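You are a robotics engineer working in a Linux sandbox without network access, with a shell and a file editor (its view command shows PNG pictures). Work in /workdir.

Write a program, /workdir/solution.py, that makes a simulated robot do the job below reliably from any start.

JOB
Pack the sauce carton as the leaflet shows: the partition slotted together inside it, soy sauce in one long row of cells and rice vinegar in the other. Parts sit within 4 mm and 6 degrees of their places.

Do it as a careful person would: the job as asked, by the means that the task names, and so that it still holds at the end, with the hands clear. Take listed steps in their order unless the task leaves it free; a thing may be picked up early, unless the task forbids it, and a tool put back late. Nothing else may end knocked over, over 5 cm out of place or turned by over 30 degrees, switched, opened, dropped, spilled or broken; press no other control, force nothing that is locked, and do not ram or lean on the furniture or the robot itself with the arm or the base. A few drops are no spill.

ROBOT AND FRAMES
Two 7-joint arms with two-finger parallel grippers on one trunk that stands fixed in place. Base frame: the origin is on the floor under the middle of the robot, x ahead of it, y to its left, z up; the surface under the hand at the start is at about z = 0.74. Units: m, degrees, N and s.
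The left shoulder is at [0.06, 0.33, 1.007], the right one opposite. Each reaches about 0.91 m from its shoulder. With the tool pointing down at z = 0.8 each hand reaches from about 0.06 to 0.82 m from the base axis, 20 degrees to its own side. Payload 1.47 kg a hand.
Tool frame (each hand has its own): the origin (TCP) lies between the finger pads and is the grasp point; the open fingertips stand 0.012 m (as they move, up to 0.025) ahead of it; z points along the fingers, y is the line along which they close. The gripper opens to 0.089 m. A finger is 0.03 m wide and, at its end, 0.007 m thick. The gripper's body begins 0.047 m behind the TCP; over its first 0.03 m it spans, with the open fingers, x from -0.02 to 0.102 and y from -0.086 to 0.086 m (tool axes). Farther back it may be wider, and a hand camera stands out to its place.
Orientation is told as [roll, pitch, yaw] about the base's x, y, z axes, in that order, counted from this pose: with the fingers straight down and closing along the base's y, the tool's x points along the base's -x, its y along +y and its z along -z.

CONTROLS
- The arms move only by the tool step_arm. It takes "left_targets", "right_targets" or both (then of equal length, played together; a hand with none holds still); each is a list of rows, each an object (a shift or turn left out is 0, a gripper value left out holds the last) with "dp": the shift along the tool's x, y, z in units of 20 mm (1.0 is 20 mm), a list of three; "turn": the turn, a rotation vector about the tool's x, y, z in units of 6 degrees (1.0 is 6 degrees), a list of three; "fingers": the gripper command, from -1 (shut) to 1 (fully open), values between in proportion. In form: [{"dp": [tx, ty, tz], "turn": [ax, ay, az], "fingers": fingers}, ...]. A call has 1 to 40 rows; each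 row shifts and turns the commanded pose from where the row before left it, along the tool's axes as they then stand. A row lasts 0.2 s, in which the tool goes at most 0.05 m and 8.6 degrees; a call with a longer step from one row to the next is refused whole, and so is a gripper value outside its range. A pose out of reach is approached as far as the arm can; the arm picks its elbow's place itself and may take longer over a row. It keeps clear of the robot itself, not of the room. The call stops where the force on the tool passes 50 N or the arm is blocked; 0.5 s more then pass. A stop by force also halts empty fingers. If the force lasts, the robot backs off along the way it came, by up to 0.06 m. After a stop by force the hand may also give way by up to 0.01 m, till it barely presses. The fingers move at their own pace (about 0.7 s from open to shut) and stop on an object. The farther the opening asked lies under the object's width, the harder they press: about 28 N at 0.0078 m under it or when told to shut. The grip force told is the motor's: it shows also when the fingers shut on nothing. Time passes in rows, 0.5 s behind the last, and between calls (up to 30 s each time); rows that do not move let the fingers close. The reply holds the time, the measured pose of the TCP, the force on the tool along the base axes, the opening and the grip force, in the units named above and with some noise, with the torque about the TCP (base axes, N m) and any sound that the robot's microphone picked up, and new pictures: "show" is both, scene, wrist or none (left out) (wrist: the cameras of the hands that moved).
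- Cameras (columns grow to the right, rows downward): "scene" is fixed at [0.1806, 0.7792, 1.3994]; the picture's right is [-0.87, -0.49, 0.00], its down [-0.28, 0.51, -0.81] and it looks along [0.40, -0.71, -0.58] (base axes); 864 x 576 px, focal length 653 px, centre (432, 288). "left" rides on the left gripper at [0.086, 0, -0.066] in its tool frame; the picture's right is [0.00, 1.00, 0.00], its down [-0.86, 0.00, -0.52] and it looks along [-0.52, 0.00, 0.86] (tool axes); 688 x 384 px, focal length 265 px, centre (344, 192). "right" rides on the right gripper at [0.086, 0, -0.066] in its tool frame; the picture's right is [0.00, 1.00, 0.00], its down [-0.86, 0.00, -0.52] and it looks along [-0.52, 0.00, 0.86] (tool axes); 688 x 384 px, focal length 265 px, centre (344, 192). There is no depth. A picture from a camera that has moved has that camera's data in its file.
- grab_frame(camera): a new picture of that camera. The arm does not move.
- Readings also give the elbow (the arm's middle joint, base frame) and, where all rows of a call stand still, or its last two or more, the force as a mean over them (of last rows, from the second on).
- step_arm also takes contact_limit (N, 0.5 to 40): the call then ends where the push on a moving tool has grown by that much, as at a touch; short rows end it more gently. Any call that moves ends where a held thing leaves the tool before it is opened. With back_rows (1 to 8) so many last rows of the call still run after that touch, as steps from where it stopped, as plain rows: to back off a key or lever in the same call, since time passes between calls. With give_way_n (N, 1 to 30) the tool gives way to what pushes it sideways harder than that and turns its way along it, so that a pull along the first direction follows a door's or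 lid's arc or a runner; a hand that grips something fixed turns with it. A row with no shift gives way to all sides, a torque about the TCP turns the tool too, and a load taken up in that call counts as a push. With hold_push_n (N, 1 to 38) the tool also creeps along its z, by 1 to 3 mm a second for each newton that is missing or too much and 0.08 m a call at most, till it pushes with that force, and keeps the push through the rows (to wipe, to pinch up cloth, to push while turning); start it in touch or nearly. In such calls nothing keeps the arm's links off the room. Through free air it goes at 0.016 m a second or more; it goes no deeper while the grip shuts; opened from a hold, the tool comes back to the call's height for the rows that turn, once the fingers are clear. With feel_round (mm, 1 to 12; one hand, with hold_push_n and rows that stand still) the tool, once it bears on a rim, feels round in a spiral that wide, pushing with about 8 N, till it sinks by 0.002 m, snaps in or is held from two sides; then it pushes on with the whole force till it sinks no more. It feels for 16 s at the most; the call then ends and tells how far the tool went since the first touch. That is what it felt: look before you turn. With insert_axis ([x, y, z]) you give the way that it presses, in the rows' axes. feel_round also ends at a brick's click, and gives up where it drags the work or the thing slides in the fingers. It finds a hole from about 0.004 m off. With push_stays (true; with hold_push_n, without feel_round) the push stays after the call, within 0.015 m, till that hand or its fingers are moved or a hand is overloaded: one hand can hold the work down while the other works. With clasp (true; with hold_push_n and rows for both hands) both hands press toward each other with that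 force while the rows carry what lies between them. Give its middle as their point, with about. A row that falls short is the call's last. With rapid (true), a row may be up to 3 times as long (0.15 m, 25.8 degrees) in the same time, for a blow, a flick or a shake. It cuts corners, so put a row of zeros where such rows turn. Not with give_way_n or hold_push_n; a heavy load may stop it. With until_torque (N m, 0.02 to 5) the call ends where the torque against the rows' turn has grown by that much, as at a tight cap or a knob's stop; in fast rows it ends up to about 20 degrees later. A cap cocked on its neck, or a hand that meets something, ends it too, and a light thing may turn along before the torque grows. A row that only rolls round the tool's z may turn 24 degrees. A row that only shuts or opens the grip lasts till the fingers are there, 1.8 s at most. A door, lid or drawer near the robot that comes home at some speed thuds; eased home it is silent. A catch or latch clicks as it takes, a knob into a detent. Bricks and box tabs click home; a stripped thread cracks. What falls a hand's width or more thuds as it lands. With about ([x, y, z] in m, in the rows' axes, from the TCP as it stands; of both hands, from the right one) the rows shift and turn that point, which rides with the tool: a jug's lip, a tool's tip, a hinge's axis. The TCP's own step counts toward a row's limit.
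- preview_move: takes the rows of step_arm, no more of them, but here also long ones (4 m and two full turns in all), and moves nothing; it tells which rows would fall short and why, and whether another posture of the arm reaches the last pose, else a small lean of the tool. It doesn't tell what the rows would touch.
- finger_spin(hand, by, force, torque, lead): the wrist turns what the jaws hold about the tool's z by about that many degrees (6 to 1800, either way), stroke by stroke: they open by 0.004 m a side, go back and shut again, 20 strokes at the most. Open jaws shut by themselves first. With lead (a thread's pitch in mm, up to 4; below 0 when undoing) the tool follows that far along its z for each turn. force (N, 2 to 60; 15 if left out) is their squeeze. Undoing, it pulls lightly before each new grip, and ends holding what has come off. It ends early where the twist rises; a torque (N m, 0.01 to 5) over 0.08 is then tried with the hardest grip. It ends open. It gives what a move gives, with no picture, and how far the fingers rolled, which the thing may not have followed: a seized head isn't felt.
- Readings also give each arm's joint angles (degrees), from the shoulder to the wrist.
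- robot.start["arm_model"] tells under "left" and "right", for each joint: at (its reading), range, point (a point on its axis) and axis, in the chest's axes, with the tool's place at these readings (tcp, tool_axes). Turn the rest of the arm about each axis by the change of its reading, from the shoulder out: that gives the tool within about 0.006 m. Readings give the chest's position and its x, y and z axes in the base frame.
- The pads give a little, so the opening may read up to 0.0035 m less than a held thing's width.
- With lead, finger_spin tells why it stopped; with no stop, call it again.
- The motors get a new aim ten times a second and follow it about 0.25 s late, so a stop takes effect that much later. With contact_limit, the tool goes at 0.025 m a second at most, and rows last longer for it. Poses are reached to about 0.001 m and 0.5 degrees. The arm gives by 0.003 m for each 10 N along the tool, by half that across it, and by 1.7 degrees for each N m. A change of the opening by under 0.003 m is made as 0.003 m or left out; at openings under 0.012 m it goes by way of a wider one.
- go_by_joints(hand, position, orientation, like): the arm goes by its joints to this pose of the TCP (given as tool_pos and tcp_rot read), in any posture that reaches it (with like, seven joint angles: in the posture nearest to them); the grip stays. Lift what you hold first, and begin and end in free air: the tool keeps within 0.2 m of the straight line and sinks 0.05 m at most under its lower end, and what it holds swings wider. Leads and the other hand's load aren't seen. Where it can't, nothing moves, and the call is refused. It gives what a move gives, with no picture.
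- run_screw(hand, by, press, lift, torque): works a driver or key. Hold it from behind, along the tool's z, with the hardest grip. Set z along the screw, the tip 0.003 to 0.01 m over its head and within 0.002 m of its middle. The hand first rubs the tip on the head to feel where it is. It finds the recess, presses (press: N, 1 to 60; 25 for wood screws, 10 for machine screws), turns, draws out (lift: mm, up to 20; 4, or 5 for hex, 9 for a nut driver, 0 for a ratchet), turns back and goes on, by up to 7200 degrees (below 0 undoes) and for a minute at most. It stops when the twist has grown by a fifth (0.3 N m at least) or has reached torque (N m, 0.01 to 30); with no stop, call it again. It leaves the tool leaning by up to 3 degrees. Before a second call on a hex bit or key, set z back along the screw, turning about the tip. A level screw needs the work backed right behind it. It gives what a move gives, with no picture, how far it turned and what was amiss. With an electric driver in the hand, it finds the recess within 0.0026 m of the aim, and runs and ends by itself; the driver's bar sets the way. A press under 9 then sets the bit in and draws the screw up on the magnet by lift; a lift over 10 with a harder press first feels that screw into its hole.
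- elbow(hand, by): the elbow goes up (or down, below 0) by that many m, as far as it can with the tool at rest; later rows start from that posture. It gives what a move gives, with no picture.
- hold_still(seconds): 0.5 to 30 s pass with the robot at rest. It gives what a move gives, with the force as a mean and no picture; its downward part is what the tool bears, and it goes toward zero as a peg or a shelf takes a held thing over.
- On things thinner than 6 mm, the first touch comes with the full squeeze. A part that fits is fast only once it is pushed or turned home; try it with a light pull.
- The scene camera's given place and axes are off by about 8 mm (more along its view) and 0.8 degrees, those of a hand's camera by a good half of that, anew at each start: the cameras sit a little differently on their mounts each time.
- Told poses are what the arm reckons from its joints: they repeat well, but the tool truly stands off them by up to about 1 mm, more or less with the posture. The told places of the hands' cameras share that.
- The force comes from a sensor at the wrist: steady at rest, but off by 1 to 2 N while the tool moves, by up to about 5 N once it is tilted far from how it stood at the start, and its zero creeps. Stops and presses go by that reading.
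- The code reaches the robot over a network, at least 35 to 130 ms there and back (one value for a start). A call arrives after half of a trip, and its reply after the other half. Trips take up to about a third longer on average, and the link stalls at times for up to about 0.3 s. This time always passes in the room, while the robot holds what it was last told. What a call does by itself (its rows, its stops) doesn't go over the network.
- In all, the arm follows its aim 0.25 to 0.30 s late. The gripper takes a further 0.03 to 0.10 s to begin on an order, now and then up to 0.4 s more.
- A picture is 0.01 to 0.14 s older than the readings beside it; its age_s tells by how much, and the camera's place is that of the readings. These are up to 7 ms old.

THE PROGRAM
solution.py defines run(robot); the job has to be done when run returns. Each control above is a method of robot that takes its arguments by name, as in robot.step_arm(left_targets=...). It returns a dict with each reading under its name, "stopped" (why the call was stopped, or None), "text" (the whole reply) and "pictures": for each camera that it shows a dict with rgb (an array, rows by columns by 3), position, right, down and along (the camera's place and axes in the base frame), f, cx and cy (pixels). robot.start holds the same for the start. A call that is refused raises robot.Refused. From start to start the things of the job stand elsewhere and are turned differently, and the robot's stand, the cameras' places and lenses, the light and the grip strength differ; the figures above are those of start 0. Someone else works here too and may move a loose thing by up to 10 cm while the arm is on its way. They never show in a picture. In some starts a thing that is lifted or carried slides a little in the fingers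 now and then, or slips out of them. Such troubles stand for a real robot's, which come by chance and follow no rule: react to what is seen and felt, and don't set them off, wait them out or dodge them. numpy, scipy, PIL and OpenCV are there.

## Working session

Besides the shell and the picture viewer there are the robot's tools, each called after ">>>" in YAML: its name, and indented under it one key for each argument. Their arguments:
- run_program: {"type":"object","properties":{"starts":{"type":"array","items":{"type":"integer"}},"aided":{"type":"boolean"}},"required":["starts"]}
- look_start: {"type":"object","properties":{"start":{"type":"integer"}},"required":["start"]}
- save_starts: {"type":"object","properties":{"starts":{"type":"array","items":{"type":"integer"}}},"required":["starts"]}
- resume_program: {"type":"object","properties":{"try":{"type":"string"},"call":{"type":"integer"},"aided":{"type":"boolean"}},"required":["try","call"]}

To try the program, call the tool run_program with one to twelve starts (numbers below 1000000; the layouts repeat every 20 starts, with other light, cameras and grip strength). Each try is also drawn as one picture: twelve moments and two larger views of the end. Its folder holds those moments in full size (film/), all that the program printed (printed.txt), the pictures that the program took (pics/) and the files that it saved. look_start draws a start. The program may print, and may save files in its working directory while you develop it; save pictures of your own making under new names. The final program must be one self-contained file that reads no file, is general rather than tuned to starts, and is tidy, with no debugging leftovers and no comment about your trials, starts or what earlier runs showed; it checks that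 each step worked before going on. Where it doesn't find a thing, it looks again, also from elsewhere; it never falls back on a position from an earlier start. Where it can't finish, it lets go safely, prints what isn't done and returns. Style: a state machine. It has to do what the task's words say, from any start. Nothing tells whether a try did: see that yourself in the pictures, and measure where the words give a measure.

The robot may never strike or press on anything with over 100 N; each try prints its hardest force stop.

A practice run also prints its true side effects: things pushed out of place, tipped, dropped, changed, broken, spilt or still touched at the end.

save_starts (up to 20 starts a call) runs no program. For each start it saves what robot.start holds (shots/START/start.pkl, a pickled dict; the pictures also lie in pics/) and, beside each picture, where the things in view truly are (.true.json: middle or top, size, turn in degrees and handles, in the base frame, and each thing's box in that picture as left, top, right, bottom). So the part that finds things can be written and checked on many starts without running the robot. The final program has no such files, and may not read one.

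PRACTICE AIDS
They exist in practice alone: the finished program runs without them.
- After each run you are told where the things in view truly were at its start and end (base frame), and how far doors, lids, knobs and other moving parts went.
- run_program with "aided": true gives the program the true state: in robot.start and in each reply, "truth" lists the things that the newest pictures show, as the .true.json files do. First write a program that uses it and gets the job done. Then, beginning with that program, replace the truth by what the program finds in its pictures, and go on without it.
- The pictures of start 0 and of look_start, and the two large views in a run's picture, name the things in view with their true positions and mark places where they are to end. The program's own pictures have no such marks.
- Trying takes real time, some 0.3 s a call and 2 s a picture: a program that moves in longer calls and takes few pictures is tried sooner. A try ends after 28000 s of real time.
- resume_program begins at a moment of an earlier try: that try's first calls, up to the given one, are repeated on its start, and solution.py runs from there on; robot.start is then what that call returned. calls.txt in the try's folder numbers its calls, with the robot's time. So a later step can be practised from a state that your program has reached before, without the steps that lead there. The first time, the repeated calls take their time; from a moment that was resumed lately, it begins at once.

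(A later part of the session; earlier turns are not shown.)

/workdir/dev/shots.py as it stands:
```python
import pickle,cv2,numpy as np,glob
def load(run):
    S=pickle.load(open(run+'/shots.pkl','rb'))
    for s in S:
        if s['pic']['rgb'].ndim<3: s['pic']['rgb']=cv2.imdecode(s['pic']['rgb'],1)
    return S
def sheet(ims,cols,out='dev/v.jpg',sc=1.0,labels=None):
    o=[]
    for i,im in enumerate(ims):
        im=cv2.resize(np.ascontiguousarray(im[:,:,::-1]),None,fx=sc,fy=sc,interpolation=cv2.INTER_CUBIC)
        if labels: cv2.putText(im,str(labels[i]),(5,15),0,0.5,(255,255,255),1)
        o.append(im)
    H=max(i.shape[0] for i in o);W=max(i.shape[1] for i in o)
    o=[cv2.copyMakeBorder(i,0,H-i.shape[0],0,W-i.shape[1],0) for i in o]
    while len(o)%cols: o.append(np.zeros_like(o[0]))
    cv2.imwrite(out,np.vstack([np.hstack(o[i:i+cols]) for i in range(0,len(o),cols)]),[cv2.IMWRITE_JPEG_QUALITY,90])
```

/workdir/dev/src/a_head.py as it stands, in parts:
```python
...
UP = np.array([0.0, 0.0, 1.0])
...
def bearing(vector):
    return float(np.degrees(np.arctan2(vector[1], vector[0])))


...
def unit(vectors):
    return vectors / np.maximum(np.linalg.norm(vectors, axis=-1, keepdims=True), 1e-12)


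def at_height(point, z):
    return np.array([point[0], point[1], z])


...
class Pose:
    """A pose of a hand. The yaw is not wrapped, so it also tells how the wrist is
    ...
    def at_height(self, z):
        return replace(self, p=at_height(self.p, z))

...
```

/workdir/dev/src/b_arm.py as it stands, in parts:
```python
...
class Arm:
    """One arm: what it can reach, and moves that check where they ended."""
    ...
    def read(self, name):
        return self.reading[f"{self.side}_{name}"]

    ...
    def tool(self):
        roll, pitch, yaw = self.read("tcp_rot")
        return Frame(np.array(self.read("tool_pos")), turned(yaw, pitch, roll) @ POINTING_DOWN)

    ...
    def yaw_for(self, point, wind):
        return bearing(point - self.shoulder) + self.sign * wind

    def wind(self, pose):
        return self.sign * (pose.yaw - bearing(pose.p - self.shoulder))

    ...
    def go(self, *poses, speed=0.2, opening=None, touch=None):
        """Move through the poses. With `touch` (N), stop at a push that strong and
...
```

```bash
cd /workdir; for s in 103 110; do echo "=== $s"; grep -v "^   in: off 0 True" runs/014_start$s/log.txt | cut -c1-170 | grep -v "^   end" | head -48; done; for s in 104 105 106 107 108 109; do echo "=== $s"; grep -E "SLIDE|SETBACK|MOVED|NO PLAN|stand|text|early|Error" runs/014_start$s/log.txt | cut -c1-140; done
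```

```text
=== 103
found [('long', 1), ('short', 3), ('soy', 4), ('vinegar', 4)] True True
long [0. 0.] left pitch 0 winds 110 111 t 61.9
    stand 0 [23]
    stand 1 [-2, -2]
short [0. 0.] left pitch 0 winds 119 201 t 98.0
     SLIDE t 112.2 z 0.932 carry [ 0.6 -0.1  3.8] tilt 0 w 0.004 25.2
short [0.056 0.   ] left pitch 0 winds 108 206 t 121.2
short [-0.056  0.   ] left pitch 0 winds 102 196 t 144.7
soy [-0.084  0.028] right pitch 15 winds 180 180 t 36.4
soy [-0.028  0.028] right pitch 15 winds 180 180 t 196.6
soy [0.028 0.028] right pitch 0 winds 180 180 t 222.9
soy [0.084 0.028] right pitch 15 winds 180 180 t 247.7
vinegar [-0.084 -0.028] right pitch 15 winds 180 180 t 270.5
     SLIDE t 281.8 z 0.991 carry [-70.7 -15.9  96.1] tilt 0 w 0.0 18.0
   SETBACK the right arm did not get to its pose: stopped in row 4 (right hand): the held thing left the tool; the commanded pose is now the measured one t 281.8 [0.448 0
     part now [0.404, 0.008, 0.815] 0 was [0.402 0.004 0.74 ] 0.0
     part now [0.404, 0.008, 0.815] 0
vinegar [-0.084 -0.028] right pitch 15 winds 180 180 t 286.5
vinegar [-0.028 -0.028] right pitch 0 winds 180 180 t 308.6
   SETBACK the right arm did not get to its pose: out of reach t 323.6 [ 0.575 -0.006  1.065] w 0.026 carry
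     part now [0.575, -0.005, 0.999] 0 was [ 0.6   -0.214  0.74 ] 0.026
   MOVED vinegar [ 0.575 -0.005  0.924] [-0.13  -0.013 -0.235] 90 hand [ 0.575 -0.006  1.065]
     text ['heard: thud']
     part now [0.445, -0.018, 0.764] 90
vinegar [-0.028 -0.028] right pitch 0 winds 180 180 t 337.4
   SETBACK the right arm did not get to its pose: out of reach t 354.6 [ 0.586 -0.012  1.06 ] w 0.026 carry
     part now [0.585, -0.012, 0.994] 0 was [ 0.71  -0.464  0.74 ] 0.026
   MOVED vinegar [ 0.445 -0.018  0.689] [-0.035  0.114  0.   ] 90 hand [ 0.586 -0.012  1.06 ]
   MOVED vinegar [ 0.585 -0.012  0.919] [-0.334 -0.048 -0.585] 30 hand [ 0.586 -0.012  1.06 ]
   MOVED vinegar [ 0.251 -0.06   0.334] [-0.019  0.002 -0.179] 34 hand [ 0.586 -0.012  1.06 ]
     part now [0.232, -0.058, 0.23] 34
    no route
   MOVED vinegar [0.411 0.1   0.689] [0.003 0.011 0.   ] 90 hand [ 0.245 -0.067  0.592]
   MOVED vinegar [ 0.232 -0.058  0.155] [ 0.041 -0.024 -0.187] 73 hand [ 0.245 -0.067  0.592]
     text ['the right forearm leant on something, up to 123 N', 'heard: thud, thud']
    the right arm did not get to its pose: stopped in row 28 (right hand): the arm was blocked (forearm on something outside); the commanded pose is now the measured one
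     text ['the right forearm leant on something, up to 20 N']
    the right arm did not get to its pose: stopped in row 3 (right hand): the arm was blocked; the commanded pose is now the measured one
vinegar [-0.028 -0.028] right pitch 0 winds 180 180 t 366.2
     text ['the right forearm leant on something, up to 9 N']
vinegar [ 0.028125 -0.02825   0.004   ] NO PLAN
vinegar [ 0.084375 -0.02825   0.004   ] NO PLAN
=== 110
found [('long', 1), ('short', 3), ('soy', 4), ('vinegar', 4)] True True
long [0. 0.] left pitch 0 winds 91 207 t 62.4
    stand 0 [0, 0]
short [0. 0.] left pitch 0 winds 101 117 t 91.2
short [0.056 0.   ] left pitch 0 winds 258 114 t 114.4
short [-0.056  0.   ] left pitch 0 winds 263 121 t 142.9
soy [0.084 0.028] right pitch 0 winds 180 180 t 38.7
   SETBACK the right arm did not get to its pose: out of reach t 195.8 [0.512 0.07  0.99 ] w 0.026 carry
     part now [0.513, 0.069, 0.924] 0 was [ 0.536 -0.031  0.74 ] 0.026
   MOVED soy [0.513 0.069 0.849] [-0.055  0.007 -0.066] 46 hand [0.511 0.069 0.99 ]
     part now [0.458, 0.076, 0.858] 46
    the right arm did not get to its pose: out of reach
    the right arm did not get to its pose: out of reach
    the right arm did not get to its pose: out of reach
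soy [0.084 0.028] right pitch 0 winds 180 180 t 206.0
   SETBACK the right arm did not get to its pose: out of reach t 220.9 [0.505 0.024 1.116] w 0.026 carry
     part now [0.504, 0.024, 1.05] 1 was [ 0.53  -0.146  0.74 ] 0.026
   MOVED soy [0.504 0.024 0.975] [-0.001 -0.115 -0.286] 90 hand [0.505 0.024 1.116]
     part now [0.503, -0.091, 0.764] 90
soy [0.084 0.028] right pitch 0 winds 180 180 t 235.1
   in: off 0.0015 True 0.0901
   in: off -0.0015 True 0.0854
   in: off 0.003 True 0.0873
   in: off -0.003 True 0.0004
soy [0.028 0.028] right pitch 15 winds 180 150 t 278.9
   MOVED leaflet [ 0.005 -0.007  0.   ]
   SETBACK touch on way down t 285.7 [ 0.736 -0.141  0.886] w 0.0504 insert
     part now [0.736, -0.14, 0.815] 0 was [ 0.736 -0.14   0.74 ] 0.0504
     part now [0.736, -0.14, 0.815] 0
soy [0.028 0.028] right pitch 15 winds 180 150 t 290.5
soy [-0.028125  0.02825   0.004   ] NO PLAN
soy [-0.084375  0.02825   0.004   ] NO PLAN
vinegar [ 0.084 -0.028] left pitch 15 winds 180 210 t 176.7
     SLIDE t 337.3 z 0.991 carry [16.4  0.3  1.2] tilt 16 w 0.026 24.0
   MOVED soy [0.46  0.077 0.784] [ 0.001 -0.004  0.005] 27 hand [0.486 0.076 0.921]
     SLIDE t 342.4 z 0.921 insert [11.1 -0.  -1.7] tilt 28 w 0.026 24.0
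   in: off 0.0015 True 0.0379
   in: off -0.0015 True 0.0309
   MOVED vinegar [0.486 0.077 0.744] [ 0.052  0.002 -0.004] 29 hand [0.487 0.076 0.95 ]
vinegar [ 0.028 -0.028] right pitch 15 winds 180 60 t 321.1
   MOVED soy [0.434 0.138 0.744] [0.007 0.004 0.001] 7 hand [0.431 0.08  0.992]
   MOVED soy [0.46  0.072 0.789] [ 0.036  0.011 -0.029] 77 hand [0.431 0.08  0.992]
   MOVED vinegar [0.538 0.079 0.74 ] [ 0.013  0.085 -0.039] 80 hand [0.431 0.08  0.992]
   MOVED vinegar [0.551 0.164 0.701] [ 0.007  0.012 -0.012] 99 hand [0.431 0.08  0.992]
   MOVED soy [0.441 0.144 0.745] [-0.007 -0.007 -0.001] 0 hand [0.43  0.083 0.973]
   MOVED soy [0.496 0.083 0.76 ] [ 0.05  -0.01  -0.033] 53 hand [0.43  0.083 0.973]
   MOVED vinegar [0.558 0.178 0.689] [0.029 0.006 0.   ] 90 hand [0.43  0.083 0.973]
   in: off 0.0015 True 0.0892
=== 104
    stand 0 [4, 4]
     SLIDE t 107.4 z 0.932 carry [-0.4 -1.8 -0.1] tilt 1 w 0.004 25.6
=== 105
    stand 0 [29]
    stand 1 [27]
    stand 2 [27]
    stand 3 [-25]
    stand 4 [-3, -2]
short [0.05625 0.      0.004  ] NO PLAN
=== 106
    stand 0 [-1, -1]
     SLIDE t 137.9 z 0.932 carry [ 1.8  1.2 -0.2] tilt 1 w 0.004 25.6
     SLIDE t 166.0 z 0.931 carry [2.6 0.1 1. ] tilt 0 w 0.004 25.5
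=== 107
    stand 0 [26]
    stand 1 [-3, -3]
=== 108
    stand 0 [7, 7]
=== 109
    stand 0 [24]
    stand 1 [2, 2]
short [-0.05625  0.       0.004  ] NO PLAN
```

```bash
cd /workdir; ls runs/014_start110 runs/014_start110/film; grep -n -E " (18[0-9]|19[0-9])\.[0-9] s" runs/014_start110/calls.txt | cut -c1-100; grep -n -E " (31[0-9]|32[0-5])\.[0-9] s" runs/014_start103/calls.txt | cut -c1-100; du -sh runs; cat > /tmp/a.py <<'E'
import sys; sys.path.insert(0,'dev')
from shots import *
for st in range(103,111):
    S=load(f'runs/014_start{st}'); first={}
    for s in S[:18]:
        for t in s['truth']:
            first.setdefault(t['name'],set()).add(tuple(np.round(t['centre'][:2],2)))
    print(st,len(S),{k[:10]:len(v) for k,v in first.items()})
E
python /tmp/a.py
```

```text
runs/014_start110:
calls.txt
film
film.png
log.txt
pics
printed.txt
shots.pkl
solution.py

runs/014_start110/film:
00_0s.png
01_21s.png
02_45s.png
03_71s.png
04_94s.png
05_120s.png
06_163s.png
07_209s.png
08_266s.png
09_332s.png
10_412s.png
11_459s.png
119:119 181.7 s step_arm
120:120 182.7 s step_arm
121:121 182.8 s grab_frame
122:122 183.8 s step_arm
123:123 186.1 s step_arm
124:124 187.3 s step_arm
125:125 187.4 s grab_frame
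126:126 188.4 s step_arm
127:127 189.4 s step_arm
128:128 190.4 s step_arm
129:129 191.9 s step_arm
130:130 192.9 s step_arm
131:131 192.9 s grab_frame
132:132 194.8 s step_arm
133:133 195.8 s step_arm
134:134 198.4 s hold_still
135:135 198.5 s grab_frame
136:136 199.5 s step_arm
232:232 311.0 s step_arm
233:233 311.0 s grab_frame
234:234 312.1 s step_arm
235:235 315.0 s step_arm
236:236 316.2 s step_arm
237:237 316.3 s grab_frame
238:238 317.3 s step_arm
239:239 318.5 s step_arm
240:240 319.9 s step_arm
241:241 320.0 s grab_frame
242:242 322.6 s step_arm
243:243 323.6 s step_arm
993M	runs
103 93 {'open sauce': 1, 'long parti': 1, 'short part': 3, 'soy sauce ': 4, 'rice vineg': 4, 'strip hold': 1, 'leaflet': 1}
104 83 {'open sauce': 1, 'long parti': 2, 'short part': 4, 'soy sauce ': 4, 'rice vineg': 4, 'strip hold': 1, 'leaflet': 1}
105 85 {'open sauce': 1, 'long parti': 2, 'short part': 3, 'soy sauce ': 4, 'rice vineg': 4, 'strip hold': 1, 'leaflet': 1}
106 83 {'open sauce': 1, 'long parti': 1, 'short part': 3, 'soy sauce ': 4, 'rice vineg': 4, 'strip hold': 1, 'leaflet': 1}
107 85 {'open sauce': 1, 'long parti': 1, 'short part': 3, 'soy sauce ': 4, 'rice vineg': 4, 'strip hold': 1, 'leaflet': 1}
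108 83 {'open sauce': 1, 'long parti': 1, 'short part': 3, 'soy sauce ': 4, 'rice vineg': 4, 'strip hold': 1, 'leaflet': 1}
109 79 {'open sauce': 1, 'long parti': 1, 'short part': 3, 'soy sauce ': 4, 'rice vineg': 4, 'strip hold': 1, 'leaflet': 1}
110 89 {'open sauce': 1, 'long parti': 1, 'short part': 3, 'soy sauce ': 4, 'rice vineg': 4, 'strip hold': 1, 'leaflet': 1}
```

View /workdir/runs/014_start110/film.png

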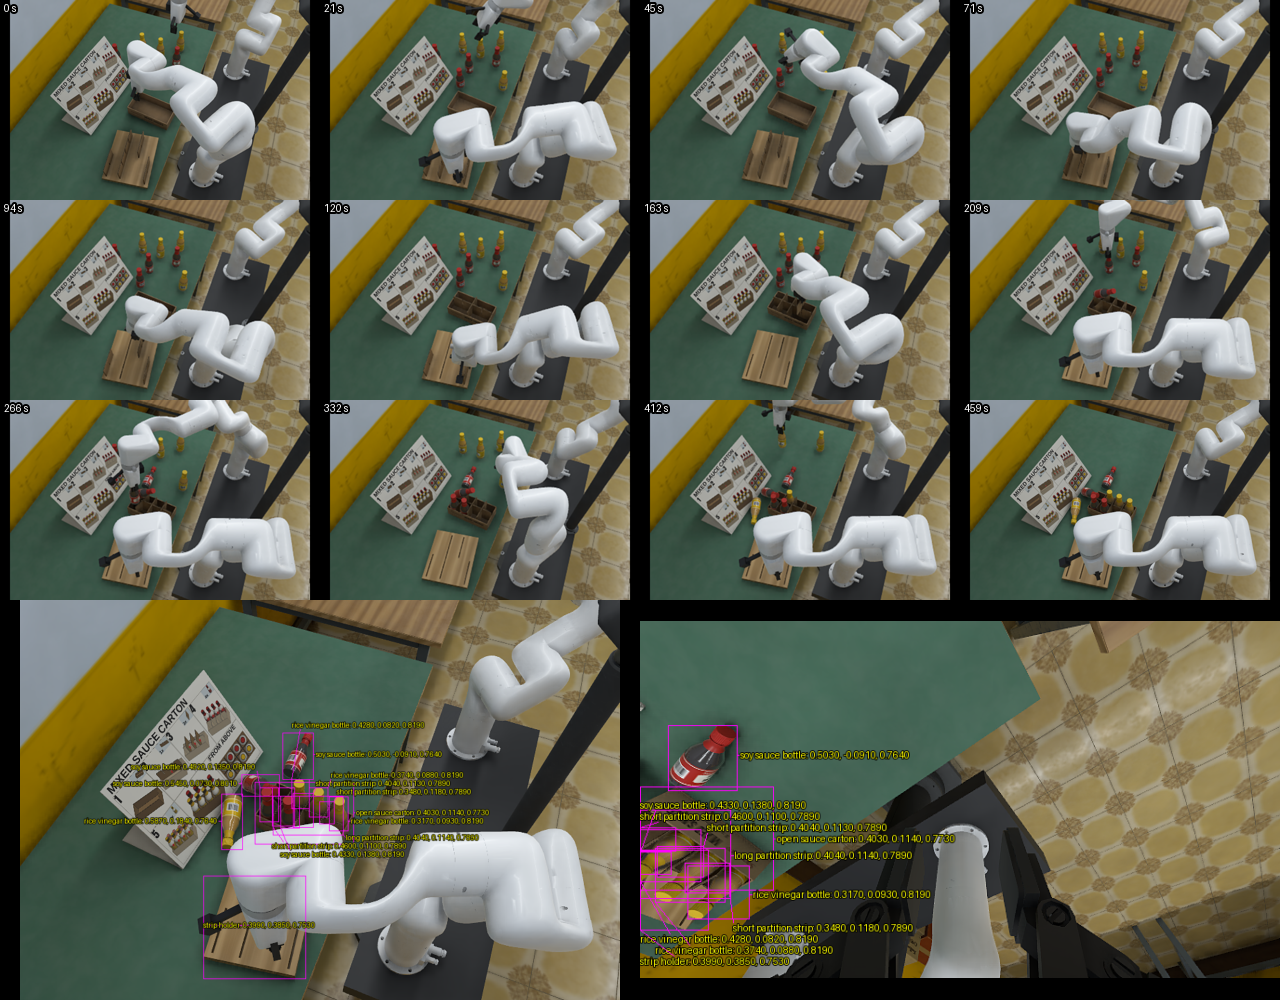

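```bash
cd /workdir; cat > solution.py <<'E'
def run(robot):
    log=open('log.txt','w')
    print(robot.start['text'],file=log)
    print(robot.hold_still(seconds=1)['text'],file=log)
E
```

```text
(no output)
```

>>> resume_program:
  try: "014_start110"
  call: 132

```text
start 110: the program ran to its end; ended at 196 s after 1 calls; force stops 0; side effects: sauce soy is still touched; picture: runs/015_start110/film.png
truly, at the start (base frame, m): open sauce carton middle [0.405, 0.112, 0.773], turned 175.0 degrees; long partition strip middle [0.424, 0.389, 0.795], turned -80.0 degrees; short partition strip middle [0.375, 0.322, 0.795], turned -80.0 degrees; short partition strip middle [0.478, 0.458, 0.795], turned -80.0 degrees; short partition strip middle [0.301, 0.427, 0.795], turned -80.0 degrees; soy sauce bottle middle [0.536, -0.031, 0.815], turned -8.0 degrees; soy sauce bottle middle [0.736, -0.14, 0.815], turned -139.0 degrees; soy sauce bottle middle [0.399, -0.252, 0.815], turned -151.0 degrees; soy sauce bottle middle [0.53, -0.146, 0.815], turned -106.0 degrees; rice vinegar bottle middle [0.418, -0.378, 0.815], turned 113.0 degrees; rice vinegar bottle middle [0.305, -0.104, 0.815], turned -45.0 degrees; rice vinegar bottle middle [0.511, -0.281, 0.815], turned 144.0 degrees; rice vinegar bottle middle [0.627, -0.277, 0.815], turned -175.0 degrees; leaflet middle [0.717, 0.13, 0.873], turned -96.0 degrees; strip holder middle [0.399, 0.385, 0.753], turned -80.0 degrees
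truly, at the end (base frame, m): open sauce carton middle [0.405, 0.112, 0.773], turned 175.0 degrees; long partition strip middle [0.406, 0.113, 0.789], turned -5.0 degrees; short partition strip middle [0.405, 0.113, 0.789], turned -95.0 degrees; short partition strip middle [0.349, 0.118, 0.789], turned 85.0 degrees; short partition strip middle [0.461, 0.108, 0.789], turned 85.0 degrees; soy sauce bottle middle [0.513, 0.069, 0.924], turned 1.0 degrees; soy sauce bottle middle [0.736, -0.14, 0.815], turned -139.0 degrees; soy sauce bottle middle [0.399, -0.252, 0.815], turned -151.0 degrees; soy sauce bottle middle [0.53, -0.146, 0.815], turned -106.0 degrees; rice vinegar bottle middle [0.418, -0.378, 0.815], turned 113.0 degrees; rice vinegar bottle middle [0.305, -0.104, 0.815], turned -45.0 degrees; rice vinegar bottle middle [0.511, -0.281, 0.815], turned 144.0 degrees; rice vinegar bottle middle [0.627, -0.277, 0.815], turned -175.0 degrees; leaflet middle [0.717, 0.13, 0.873], turned -96.0 degrees; strip holder middle [0.399, 0.385, 0.753], turned -80.0 degrees
```

```bash
cd /workdir; cat runs/015_start110/log.txt | grep -v -E "moment|chest|force"
```

```text
t: 194.8
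left_tool_pos: [0.2982, 0.4996, 1.0991]
left_tcp_rot: [0.2, -0.1, -144.6]
left_width: 0.016
left_joint angles: [-4.8, -38.7, -20.1, 126.3, -12.2, 90.8, 14.5]
left_elbow: [-0.0859, 0.3359, 1.2659]
right_tool_pos: [0.512, 0.0699, 0.9896]
right_tcp_rot: [0.1, 0.1, -139.1]
right_width: 0.026
right_joint angles: [175.4, -60.5, -89.6, 74.2, -61.6, 98.0, 30.8]
right_elbow: [0.318, -0.298, 1.1519]
right hand out of reach, approached as far as the arm can: row 6 (row 6: joint 1 at its end (1 is at the shoulder); short by 0.03 m and 3.0 degrees)
right joints allow a turn about the tool's z of: [140.0, -200.0]
t: 196.4
left_tool_pos: [0.2983, 0.4996, 1.0991]
left_tcp_rot: [0.2, -0.2, -144.6]
left_width: 0.016
left_joint angles: [-4.8, -38.7, -20.1, 126.3, -12.2, 90.8, 14.5]
left_elbow: [-0.0859, 0.3359, 1.2659]
right_tool_pos: [0.5121, 0.0696, 0.9898]
right_tcp_rot: [0.0, 0.1, -139.1]
right_width: 0.026
right_joint angles: [175.3, -60.4, -89.7, 74.3, -61.5, 97.9, 30.8]
right_elbow: [0.3179, -0.299, 1.152]
```

```bash
cd /workdir; cat > dev/exp_posture.py <<'E'

def run(robot):
    L,R=Arm(robot,'left'),Arm(robot,'right'); log=open('log.txt','w')
    def P(*a,**k): print(*a,file=log,flush=True,**k)
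    P(robot.start['arm_model']['right']['range'], robot.start['arm_model']['right']['axis'][0],robot.start['arm_model']['left']['axis'][0])
    def show(a,tag):
        w=a.tool.p-a.tool_length*a.tool.R[:,2]-a.shoulder; e=np.array(a.read('elbow'))-a.shoulder; side=np.cross(UP,unit(at_height(w,0)))
        P(tag.ljust(8),'b',round(bearing(a.tool.p-a.shoulder)),'wind',round(a.wind(a.pose)),np.round(a.read('joint angles')).astype(int),'side',round(e@side,3),'up',round(e[2],3),np.round(a.tool.p,3),[l for l in a.reading['text'].split('\n') if 'out of reach' in l or 'elbow ' in l])
    def to(a,x,y,z,wind=180,pitch=0,tag='go'):
        p=np.array([x,y,z])
        try: a.go(Pose(p,a.yaw_for(p,wind),pitch))
        except Setback as e: P(e)
        show(a,tag)
    to(L,0.3,0.5,1.1)
    show(R,'start'); to(R,0.3,-0.5,1.1)
    seq=[(0.46,-0.46,1.15,180,31),(0.68,-0.36,1.15,180,31),(0.50,-0.10,1.15,180,31),(0.42,0.1,1.05,75,12),(0.42,0.1,1.05,285,12),(0.3,-0.5,1.1,180,0),(0.53,-0.03,1.05,180,0),(0.49,0.13,1.0,180,0),(0.3,-0.4,1.05,180,0),(0.49,0.13,1.0,180,0)]
    for q in seq: to(R,*q)
    R.reading=robot.elbow(hand='right',by=0.2); show(R,'elbow+')
    to(R,0.3,-0.5,1.1); R.reading=robot.elbow(hand='right',by=0.2); show(R,'elbow+')
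    j=R.read('joint angles'); b=bearing(R.tool.p-R.shoulder)
    R.reading=robot.go_by_joints(hand='right',position=list(R.read('tool_pos')),orientation=list(R.read('tcp_rot')),like=[b,j[1],0,j[3],0,j[5],0]); show(R,'like'); P(R.reading['t'],R.reading['text'][-200:])
    R.aim=R.pose
    for q in seq: to(R,*q)
    P('with elbow calls')
    for q in seq[5:]+seq[5:]:
        to(R,*q); R.reading=robot.elbow(hand='right',by=0.2); show(R,'  elbow+')
E
cat dev/src/a_head.py dev/src/b_arm.py dev/exp_posture.py > solution.py
```

```text
(no output)
```

>>> run_program:
  starts: [110]
  aided: true

```text
start 110: the program ran to its end; ended at 140 s after 47 calls; force stops 0; side effects: none; picture: runs/016_start110/film.png
truly, at the start (base frame, m): open sauce carton middle [0.405, 0.112, 0.773], turned 175.0 degrees; long partition strip middle [0.424, 0.389, 0.795], turned -80.0 degrees; short partition strip middle [0.375, 0.322, 0.795], turned -80.0 degrees; short partition strip middle [0.478, 0.458, 0.795], turned -80.0 degrees; short partition strip middle [0.301, 0.427, 0.795], turned -80.0 degrees; soy sauce bottle middle [0.536, -0.031, 0.815], turned -8.0 degrees; soy sauce bottle middle [0.736, -0.14, 0.815], turned -139.0 degrees; soy sauce bottle middle [0.399, -0.252, 0.815], turned -151.0 degrees; soy sauce bottle middle [0.53, -0.146, 0.815], turned -106.0 degrees; rice vinegar bottle middle [0.418, -0.378, 0.815], turned 113.0 degrees; rice vinegar bottle middle [0.305, -0.104, 0.815], turned -45.0 degrees; rice vinegar bottle middle [0.511, -0.281, 0.815], turned 144.0 degrees; rice vinegar bottle middle [0.627, -0.277, 0.815], turned -175.0 degrees; leaflet middle [0.717, 0.13, 0.873], turned -96.0 degrees; strip holder middle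 [0.399, 0.385, 0.753], turned -80.0 degrees
truly, at the end (base frame, m): open sauce carton middle [0.405, 0.112, 0.773], turned 175.0 degrees; long partition strip middle [0.424, 0.389, 0.795], turned -80.0 degrees; short partition strip middle [0.375, 0.322, 0.795], turned -80.0 degrees; short partition strip middle [0.478, 0.458, 0.795], turned -80.0 degrees; short partition strip middle [0.301, 0.427, 0.795], turned -80.0 degrees; soy sauce bottle middle [0.536, -0.031, 0.815], turned -8.0 degrees; soy sauce bottle middle [0.736, -0.14, 0.815], turned -139.0 degrees; soy sauce bottle middle [0.399, -0.252, 0.815], turned -151.0 degrees; soy sauce bottle middle [0.53, -0.146, 0.815], turned -106.0 degrees; rice vinegar bottle middle [0.418, -0.378, 0.815], turned 113.0 degrees; rice vinegar bottle middle [0.305, -0.104, 0.815], turned -45.0 degrees; rice vinegar bottle middle [0.511, -0.281, 0.815], turned 144.0 degrees; rice vinegar bottle middle [0.627, -0.277, 0.815], turned -175.0 degrees; leaflet middle [0.717, 0.13, 0.873], turned -96.0 degrees; strip holder middle [0.399, 0.385, 0.753], turned -80.0 degrees
```

```bash
cd /workdir; cat runs/016_start110/log.txt | cut -c1-230
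```

```text
[[-175.0, 175.0], [-116.0, 118.0], [-175.0, 175.0], [-3.0, 181.0], [-175.0, 175.0], [-95.0, 178.0], [-175.0, 175.0]] [0.0, 0.0, 1.0] [0.0, 0.0, -1.0]
go       b 35 wind 180 [-23 -36  -8 126  -5  89   6] side 0.036 up 0.268 [0.299 0.5   1.1  ] []
start    b 17 wind 17 [  78  -36  -44  120  -24   88 -139] side -0.143 up 0.258 [ 0.404 -0.226  1.076] []
go       b -35 wind 180 [  0 -40 -23 126 -14  91  17] side -0.104 up 0.256 [ 0.3 -0.5  1.1] []
go       b -18 wind 180 [  9 -36 -19 129 -19  56  15] side -0.076 up 0.265 [ 0.46 -0.46  1.15] []
go       b -3 wind 180 [ 19   6 -23  93   3  51  -2] side 0.009 up 0.287 [ 0.681 -0.36   1.15 ] []
go       b 28 wind 180 [ 36 -19  -7 118  -4  50   3] side -0.012 up 0.294 [ 0.501 -0.1    1.15 ] []
go       b 50 wind 75 [  53   21  -10   76   15   88 -113] side 0.011 up 0.256 [0.422 0.1   1.05 ] []
go       b 50 wind 285 [ 74  22 -25  77  -2  86 105] side 0.029 up 0.254 [0.421 0.1   1.05 ] []
go       b -35 wind 180 [ 55 -69 -40 122 -41 115  53] side -0.259 up 0.144 [ 0.299 -0.498  1.101] []
go       b 32 wind 180 [ 159  -39 -100   81  -38   91   24] side -0.122 up 0.222 [ 0.531 -0.032  1.05 ] []
the right arm did not get to its pose: out of reach
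go       b 41 wind 180 [176 -54 -93  72 -55  98  28] side -0.135 up 0.17 [0.507 0.064 1.02 ] []
go       b -16 wind 180 [ 74 -82 -38 135 -43 117  62] side -0.284 up 0.081 [ 0.299 -0.399  1.049] []
go       b 47 wind 180 [ 56  34 -15  65   9  82  -4] side 0.02 up 0.214 [0.49 0.13 1.  ] []
elbow+   b 47 wind 180 [ 56  34 -15  66   9  82  -4] side 0.021 up 0.215 [0.49 0.13 1.  ] ['right hand out of reach, approached as far as the arm can: row 1']
go       b -35 wind 180 [ 25 -49 -35 125 -26  98  32] side -0.182 up 0.225 [ 0.299 -0.499  1.099] []
elbow+   b -35 wind 180 [-30 -35  -3 126  -2  89   2] side -0.014 up 0.269 [ 0.299 -0.498  1.099] ['right hand out of reach, approached as far as the arm can: row 1']
like     b -35 wind 180 [-35 -35   0 126   0  89   0] side -0.0 up 0.27 [ 0.299 -0.498  1.099] []
57.3 oint angles: [-35.3, -35.2, 0.0, 126.5, 0.3, 89.0, 0.1]
right_elbow: [-0.0431, -0.257, 1.2771]
chest position: [0.0001, -0.0002, 1.0071]
chest axes: [[1.0, 0.0, 0.0], [0.0, 1.0, 0.0], [0.0, 0.0, 1.0]]
go       b -18 wind 180 [-26 -34   6 130   5  54  -4] side 0.022 up 0.272 [ 0.46  -0.459  1.15 ] []
go       b -3 wind 180 [-19   5  17  93  -2  51   1] side -0.006 up 0.287 [ 0.68  -0.359  1.15 ] []
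go       b 28 wind 180 [ -6 -22  28 118  16  51 -11] side 0.058 up 0.289 [ 0.499 -0.1    1.15 ] []
go       b 50 wind 75 [  21   23   32   77   -1   86 -104] side -0.038 up 0.252 [0.42 0.1  1.05] []
go       b 50 wind 285 [ 43  21  16  76 -16  88 114] side -0.018 up 0.255 [0.419 0.1   1.05 ] []
go       b -35 wind 180 [ 21 -47 -34 125 -24  96  29] side -0.172 up 0.23 [ 0.299 -0.5    1.1  ] []
go       b 33 wind 180 [ 49  17 -20  83   6  81  -4] side 0.02 up 0.266 [ 0.53  -0.029  1.05 ] []
go       b 47 wind 180 [ 57  34 -16  66   9  82  -4] side 0.021 up 0.215 [0.49 0.13 1.  ] []
go       b -16 wind 180 [ 30 -55 -28 139 -23  92  28] side -0.172 up 0.206 [ 0.301 -0.399  1.049] []
go       b 47 wind 180 [ 58  34 -17  66  10  82  -5] side 0.023 up 0.215 [0.49  0.13  1.001] []
with elbow calls
go       b -35 wind 180 [ 27 -50 -36 124 -27  99  33] side -0.189 up 0.221 [ 0.3   -0.498  1.1  ] []
  elbow+ b -35 wind 180 [-17 -36 -12 126  -7  90   9] side -0.051 up 0.267 [ 0.3   -0.498  1.1  ] ['right hand out of reach, approached as far as the arm can: row 1']
go       b 33 wind 180 [15 17 22 82 -6 82  4] side -0.022 up 0.265 [ 0.53  -0.028  1.049] []
  elbow+ b 33 wind 180 [15 17 22 83 -6 81  4] side -0.023 up 0.265 [ 0.53  -0.028  1.049] ['right hand out of reach, approached as far as the arm can: row 1']
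go       b 47 wind 180 [ 31  35  25  66 -14  82   7] side -0.035 up 0.212 [0.49  0.131 0.999] []
  elbow+ b 47 wind 180 [ 31  35  25  66 -14  82   7] side -0.035 up 0.212 [0.49  0.131 0.999] ['right hand out of reach, approached as far as the arm can: row 1']
go       b -16 wind 180 [ -6 -47  -7 141  -5  85   6] side -0.038 up 0.239 [ 0.3   -0.398  1.05 ] []
  elbow+ b -16 wind 180 [ -6 -47  -7 141  -5  85   6] side -0.038 up 0.239 [ 0.3   -0.399  1.05 ] ['right hand out of reach, approached as far as the arm can: row 1']
go       b 47 wind 180 [ 31  35  26  66 -15  82   8] side -0.036 up 0.212 [0.49  0.13  1.001] []
  elbow+ b 47 wind 180 [44 33  4 66 -2 81  1] side -0.005 up 0.217 [0.49  0.13  1.001] ['right hand out of reach, approached as far as the arm can: row 1']
go       b -35 wind 180 [  7 -42 -27 125 -17  93  21] side -0.125 up 0.25 [ 0.3   -0.5    1.101] []
  elbow+ b -35 wind 180 [-14 -37 -14 126  -8  90  10] side -0.061 up 0.265 [ 0.3   -0.5    1.101] ['right hand out of reach, approached as far as the arm can: row 1']
go       b 33 wind 180 [17 17 19 83 -6 81  4] side -0.019 up 0.266 [ 0.53  -0.029  1.05 ] []
  elbow+ b 33 wind 180 [17 17 19 83 -5 81  4] side -0.018 up 0.267 [ 0.53  -0.029  1.05 ] ['right hand out of reach, approached as far as the arm can: row 1']
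go       b 47 wind 180 [ 33  35  23  66 -13  82   7] side -0.031 up 0.213 [0.49  0.131 1.001] []
  elbow+ b 47 wind 180 [ 33  35  23  66 -13  82   7] side -0.031 up 0.213 [0.49  0.131 1.   ] ['right hand out of reach, approached as far as the arm can: row 1']
go       b -16 wind 180 [ -4 -46  -8 141  -6  85   7] side -0.044 up 0.239 [ 0.301 -0.399  1.05 ] []
  elbow+ b -16 wind 180 [ -4 -47  -8 141  -6  85   7] side -0.044 up 0.239 [ 0.301 -0.399  1.049] ['right hand out of reach, approached as far as the arm can: row 1']
go       b 47 wind 180 [ 32  35  24  66 -14  82   7] side -0.034 up 0.212 [0.49  0.132 1.   ] []
  elbow+ b 47 wind 180 [ 32  35  24  66 -14  82   7] side -0.034 up 0.213 [0.49  0.131 1.001] ['right hand out of reach, approached as far as the arm can: row 1']
```

```bash
cd /workdir; cat > /tmp/a.py <<'E'
import sys; sys.path.insert(0,'dev')
from shots import *
ims=[];lab=[]
def pick(st,tag,k=0):
    S=[s for s in load(f'runs/014_start{st}') if s['tag']==tag]; ims.append(S[k]['pic']['rgb']); lab.append(f'{st} {tag} {k}')
pick(104,'above short');pick(104,'gripped short');pick(105,'hover short');pick(106,'entry short');pick(107,'entry short',2);pick(108,'placed short',2)
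sheet(ims,2,sc=1.3,labels=lab)
E
python /tmp/a.py
```

```text
(no output)
```

View /workdir/dev/v.jpg

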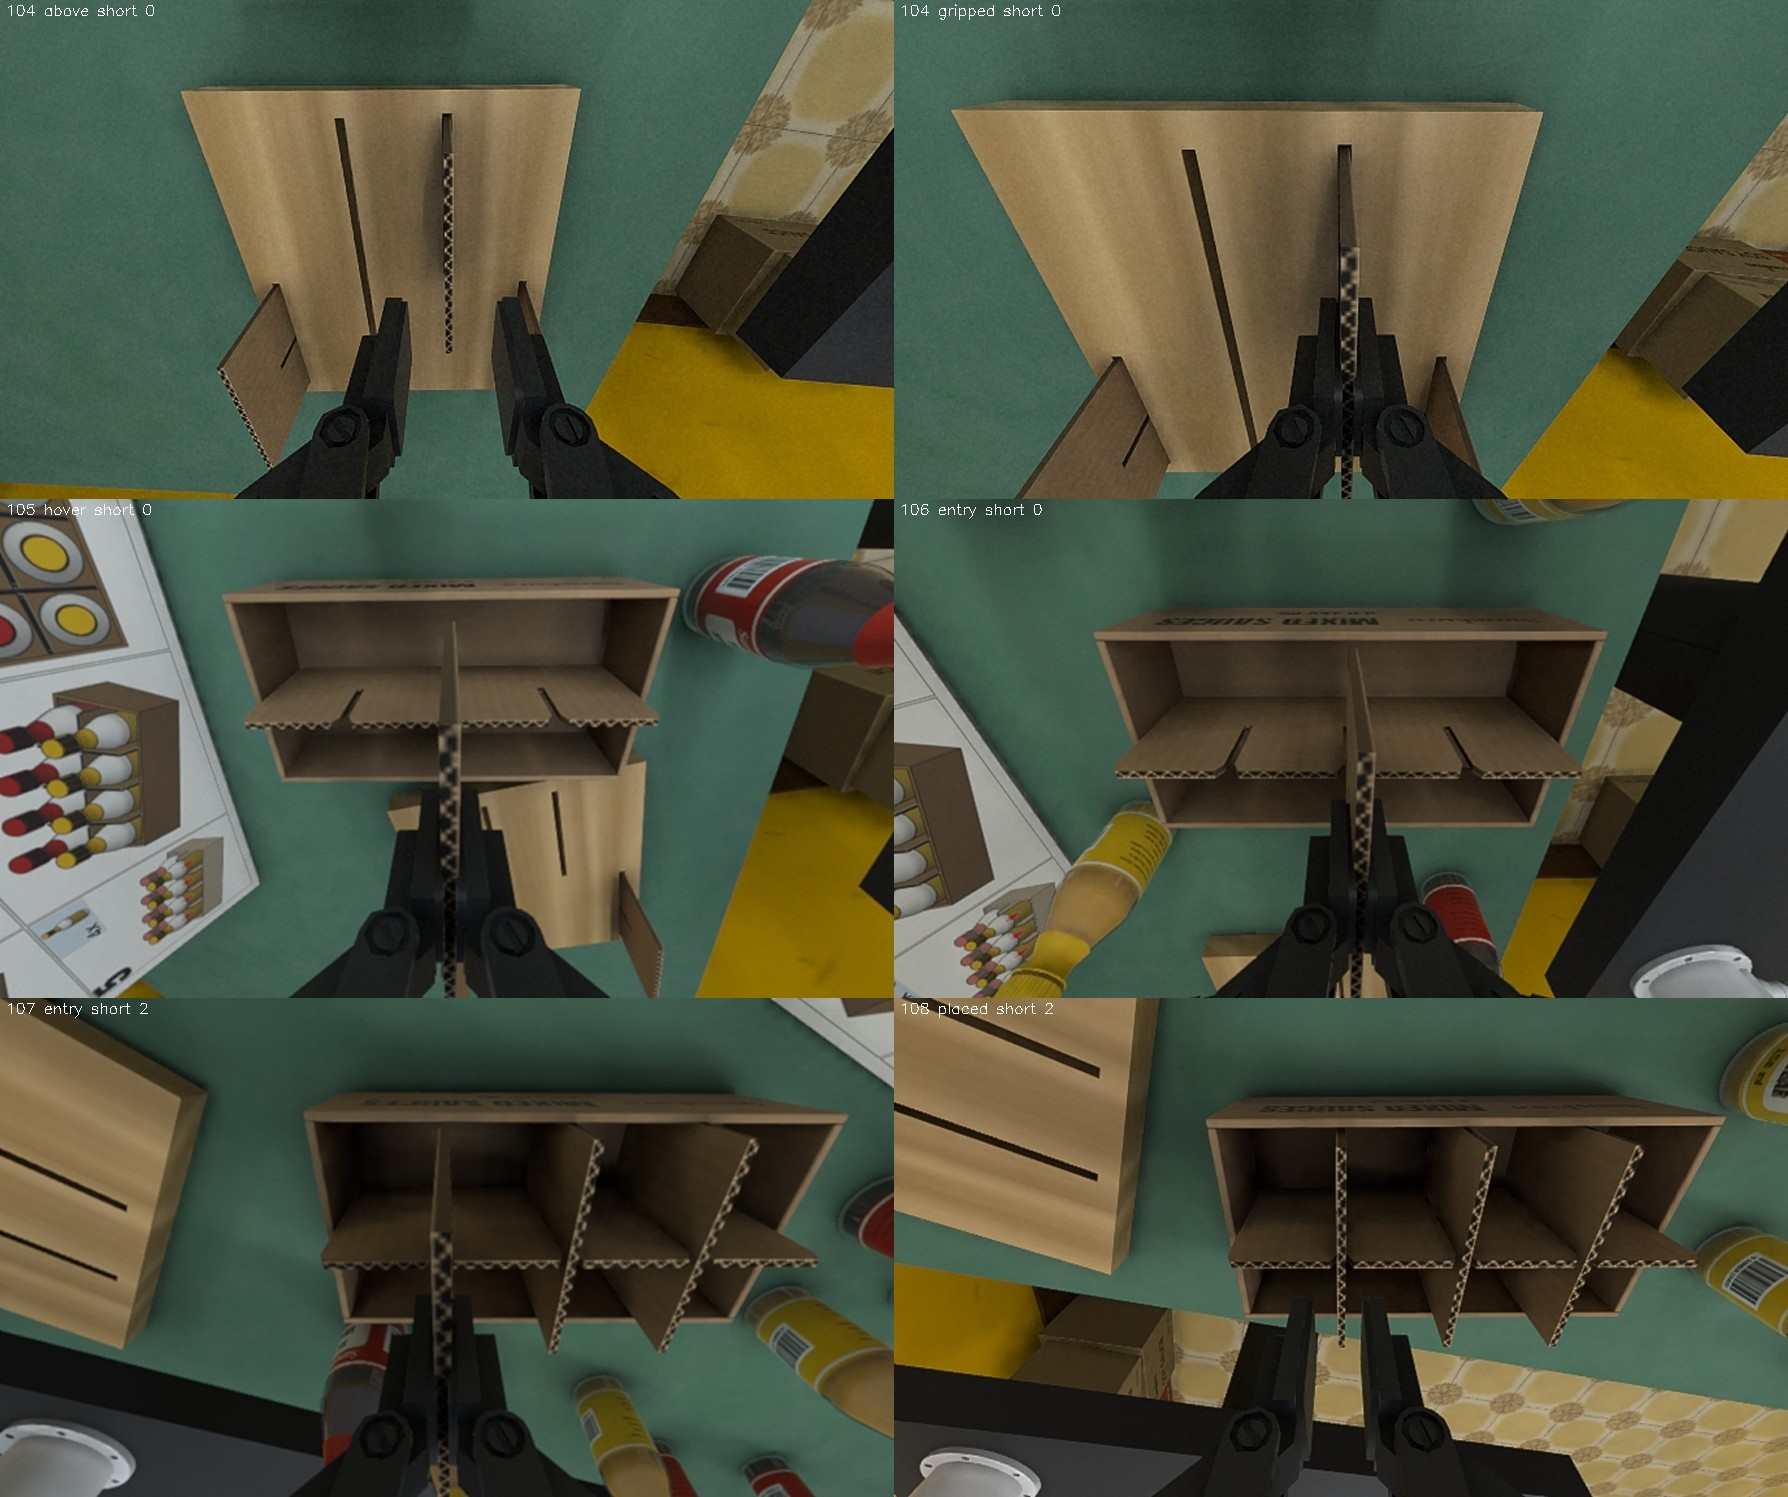

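```bash
cd /workdir; cat > /tmp/a.py <<'E'
import sys; sys.path.insert(0,'dev')
from shots import *
ims=[];lab=[]
def pick(st,tag,k=0):
    S=[s for s in load(f'runs/014_start{st}') if s['tag']==tag]; ims.append(S[k]['pic']['rgb']); lab.append(f'{st} {tag} {k}')
pick(104,'above soy');pick(104,'gripped soy');pick(105,'hover soy');pick(106,'above vinegar');pick(107,'hover vinegar',3);pick(108,'placed vinegar',3)
sheet(ims,2,sc=1.3,labels=lab)
E
python /tmp/a.py
```

```text
(no output)
```

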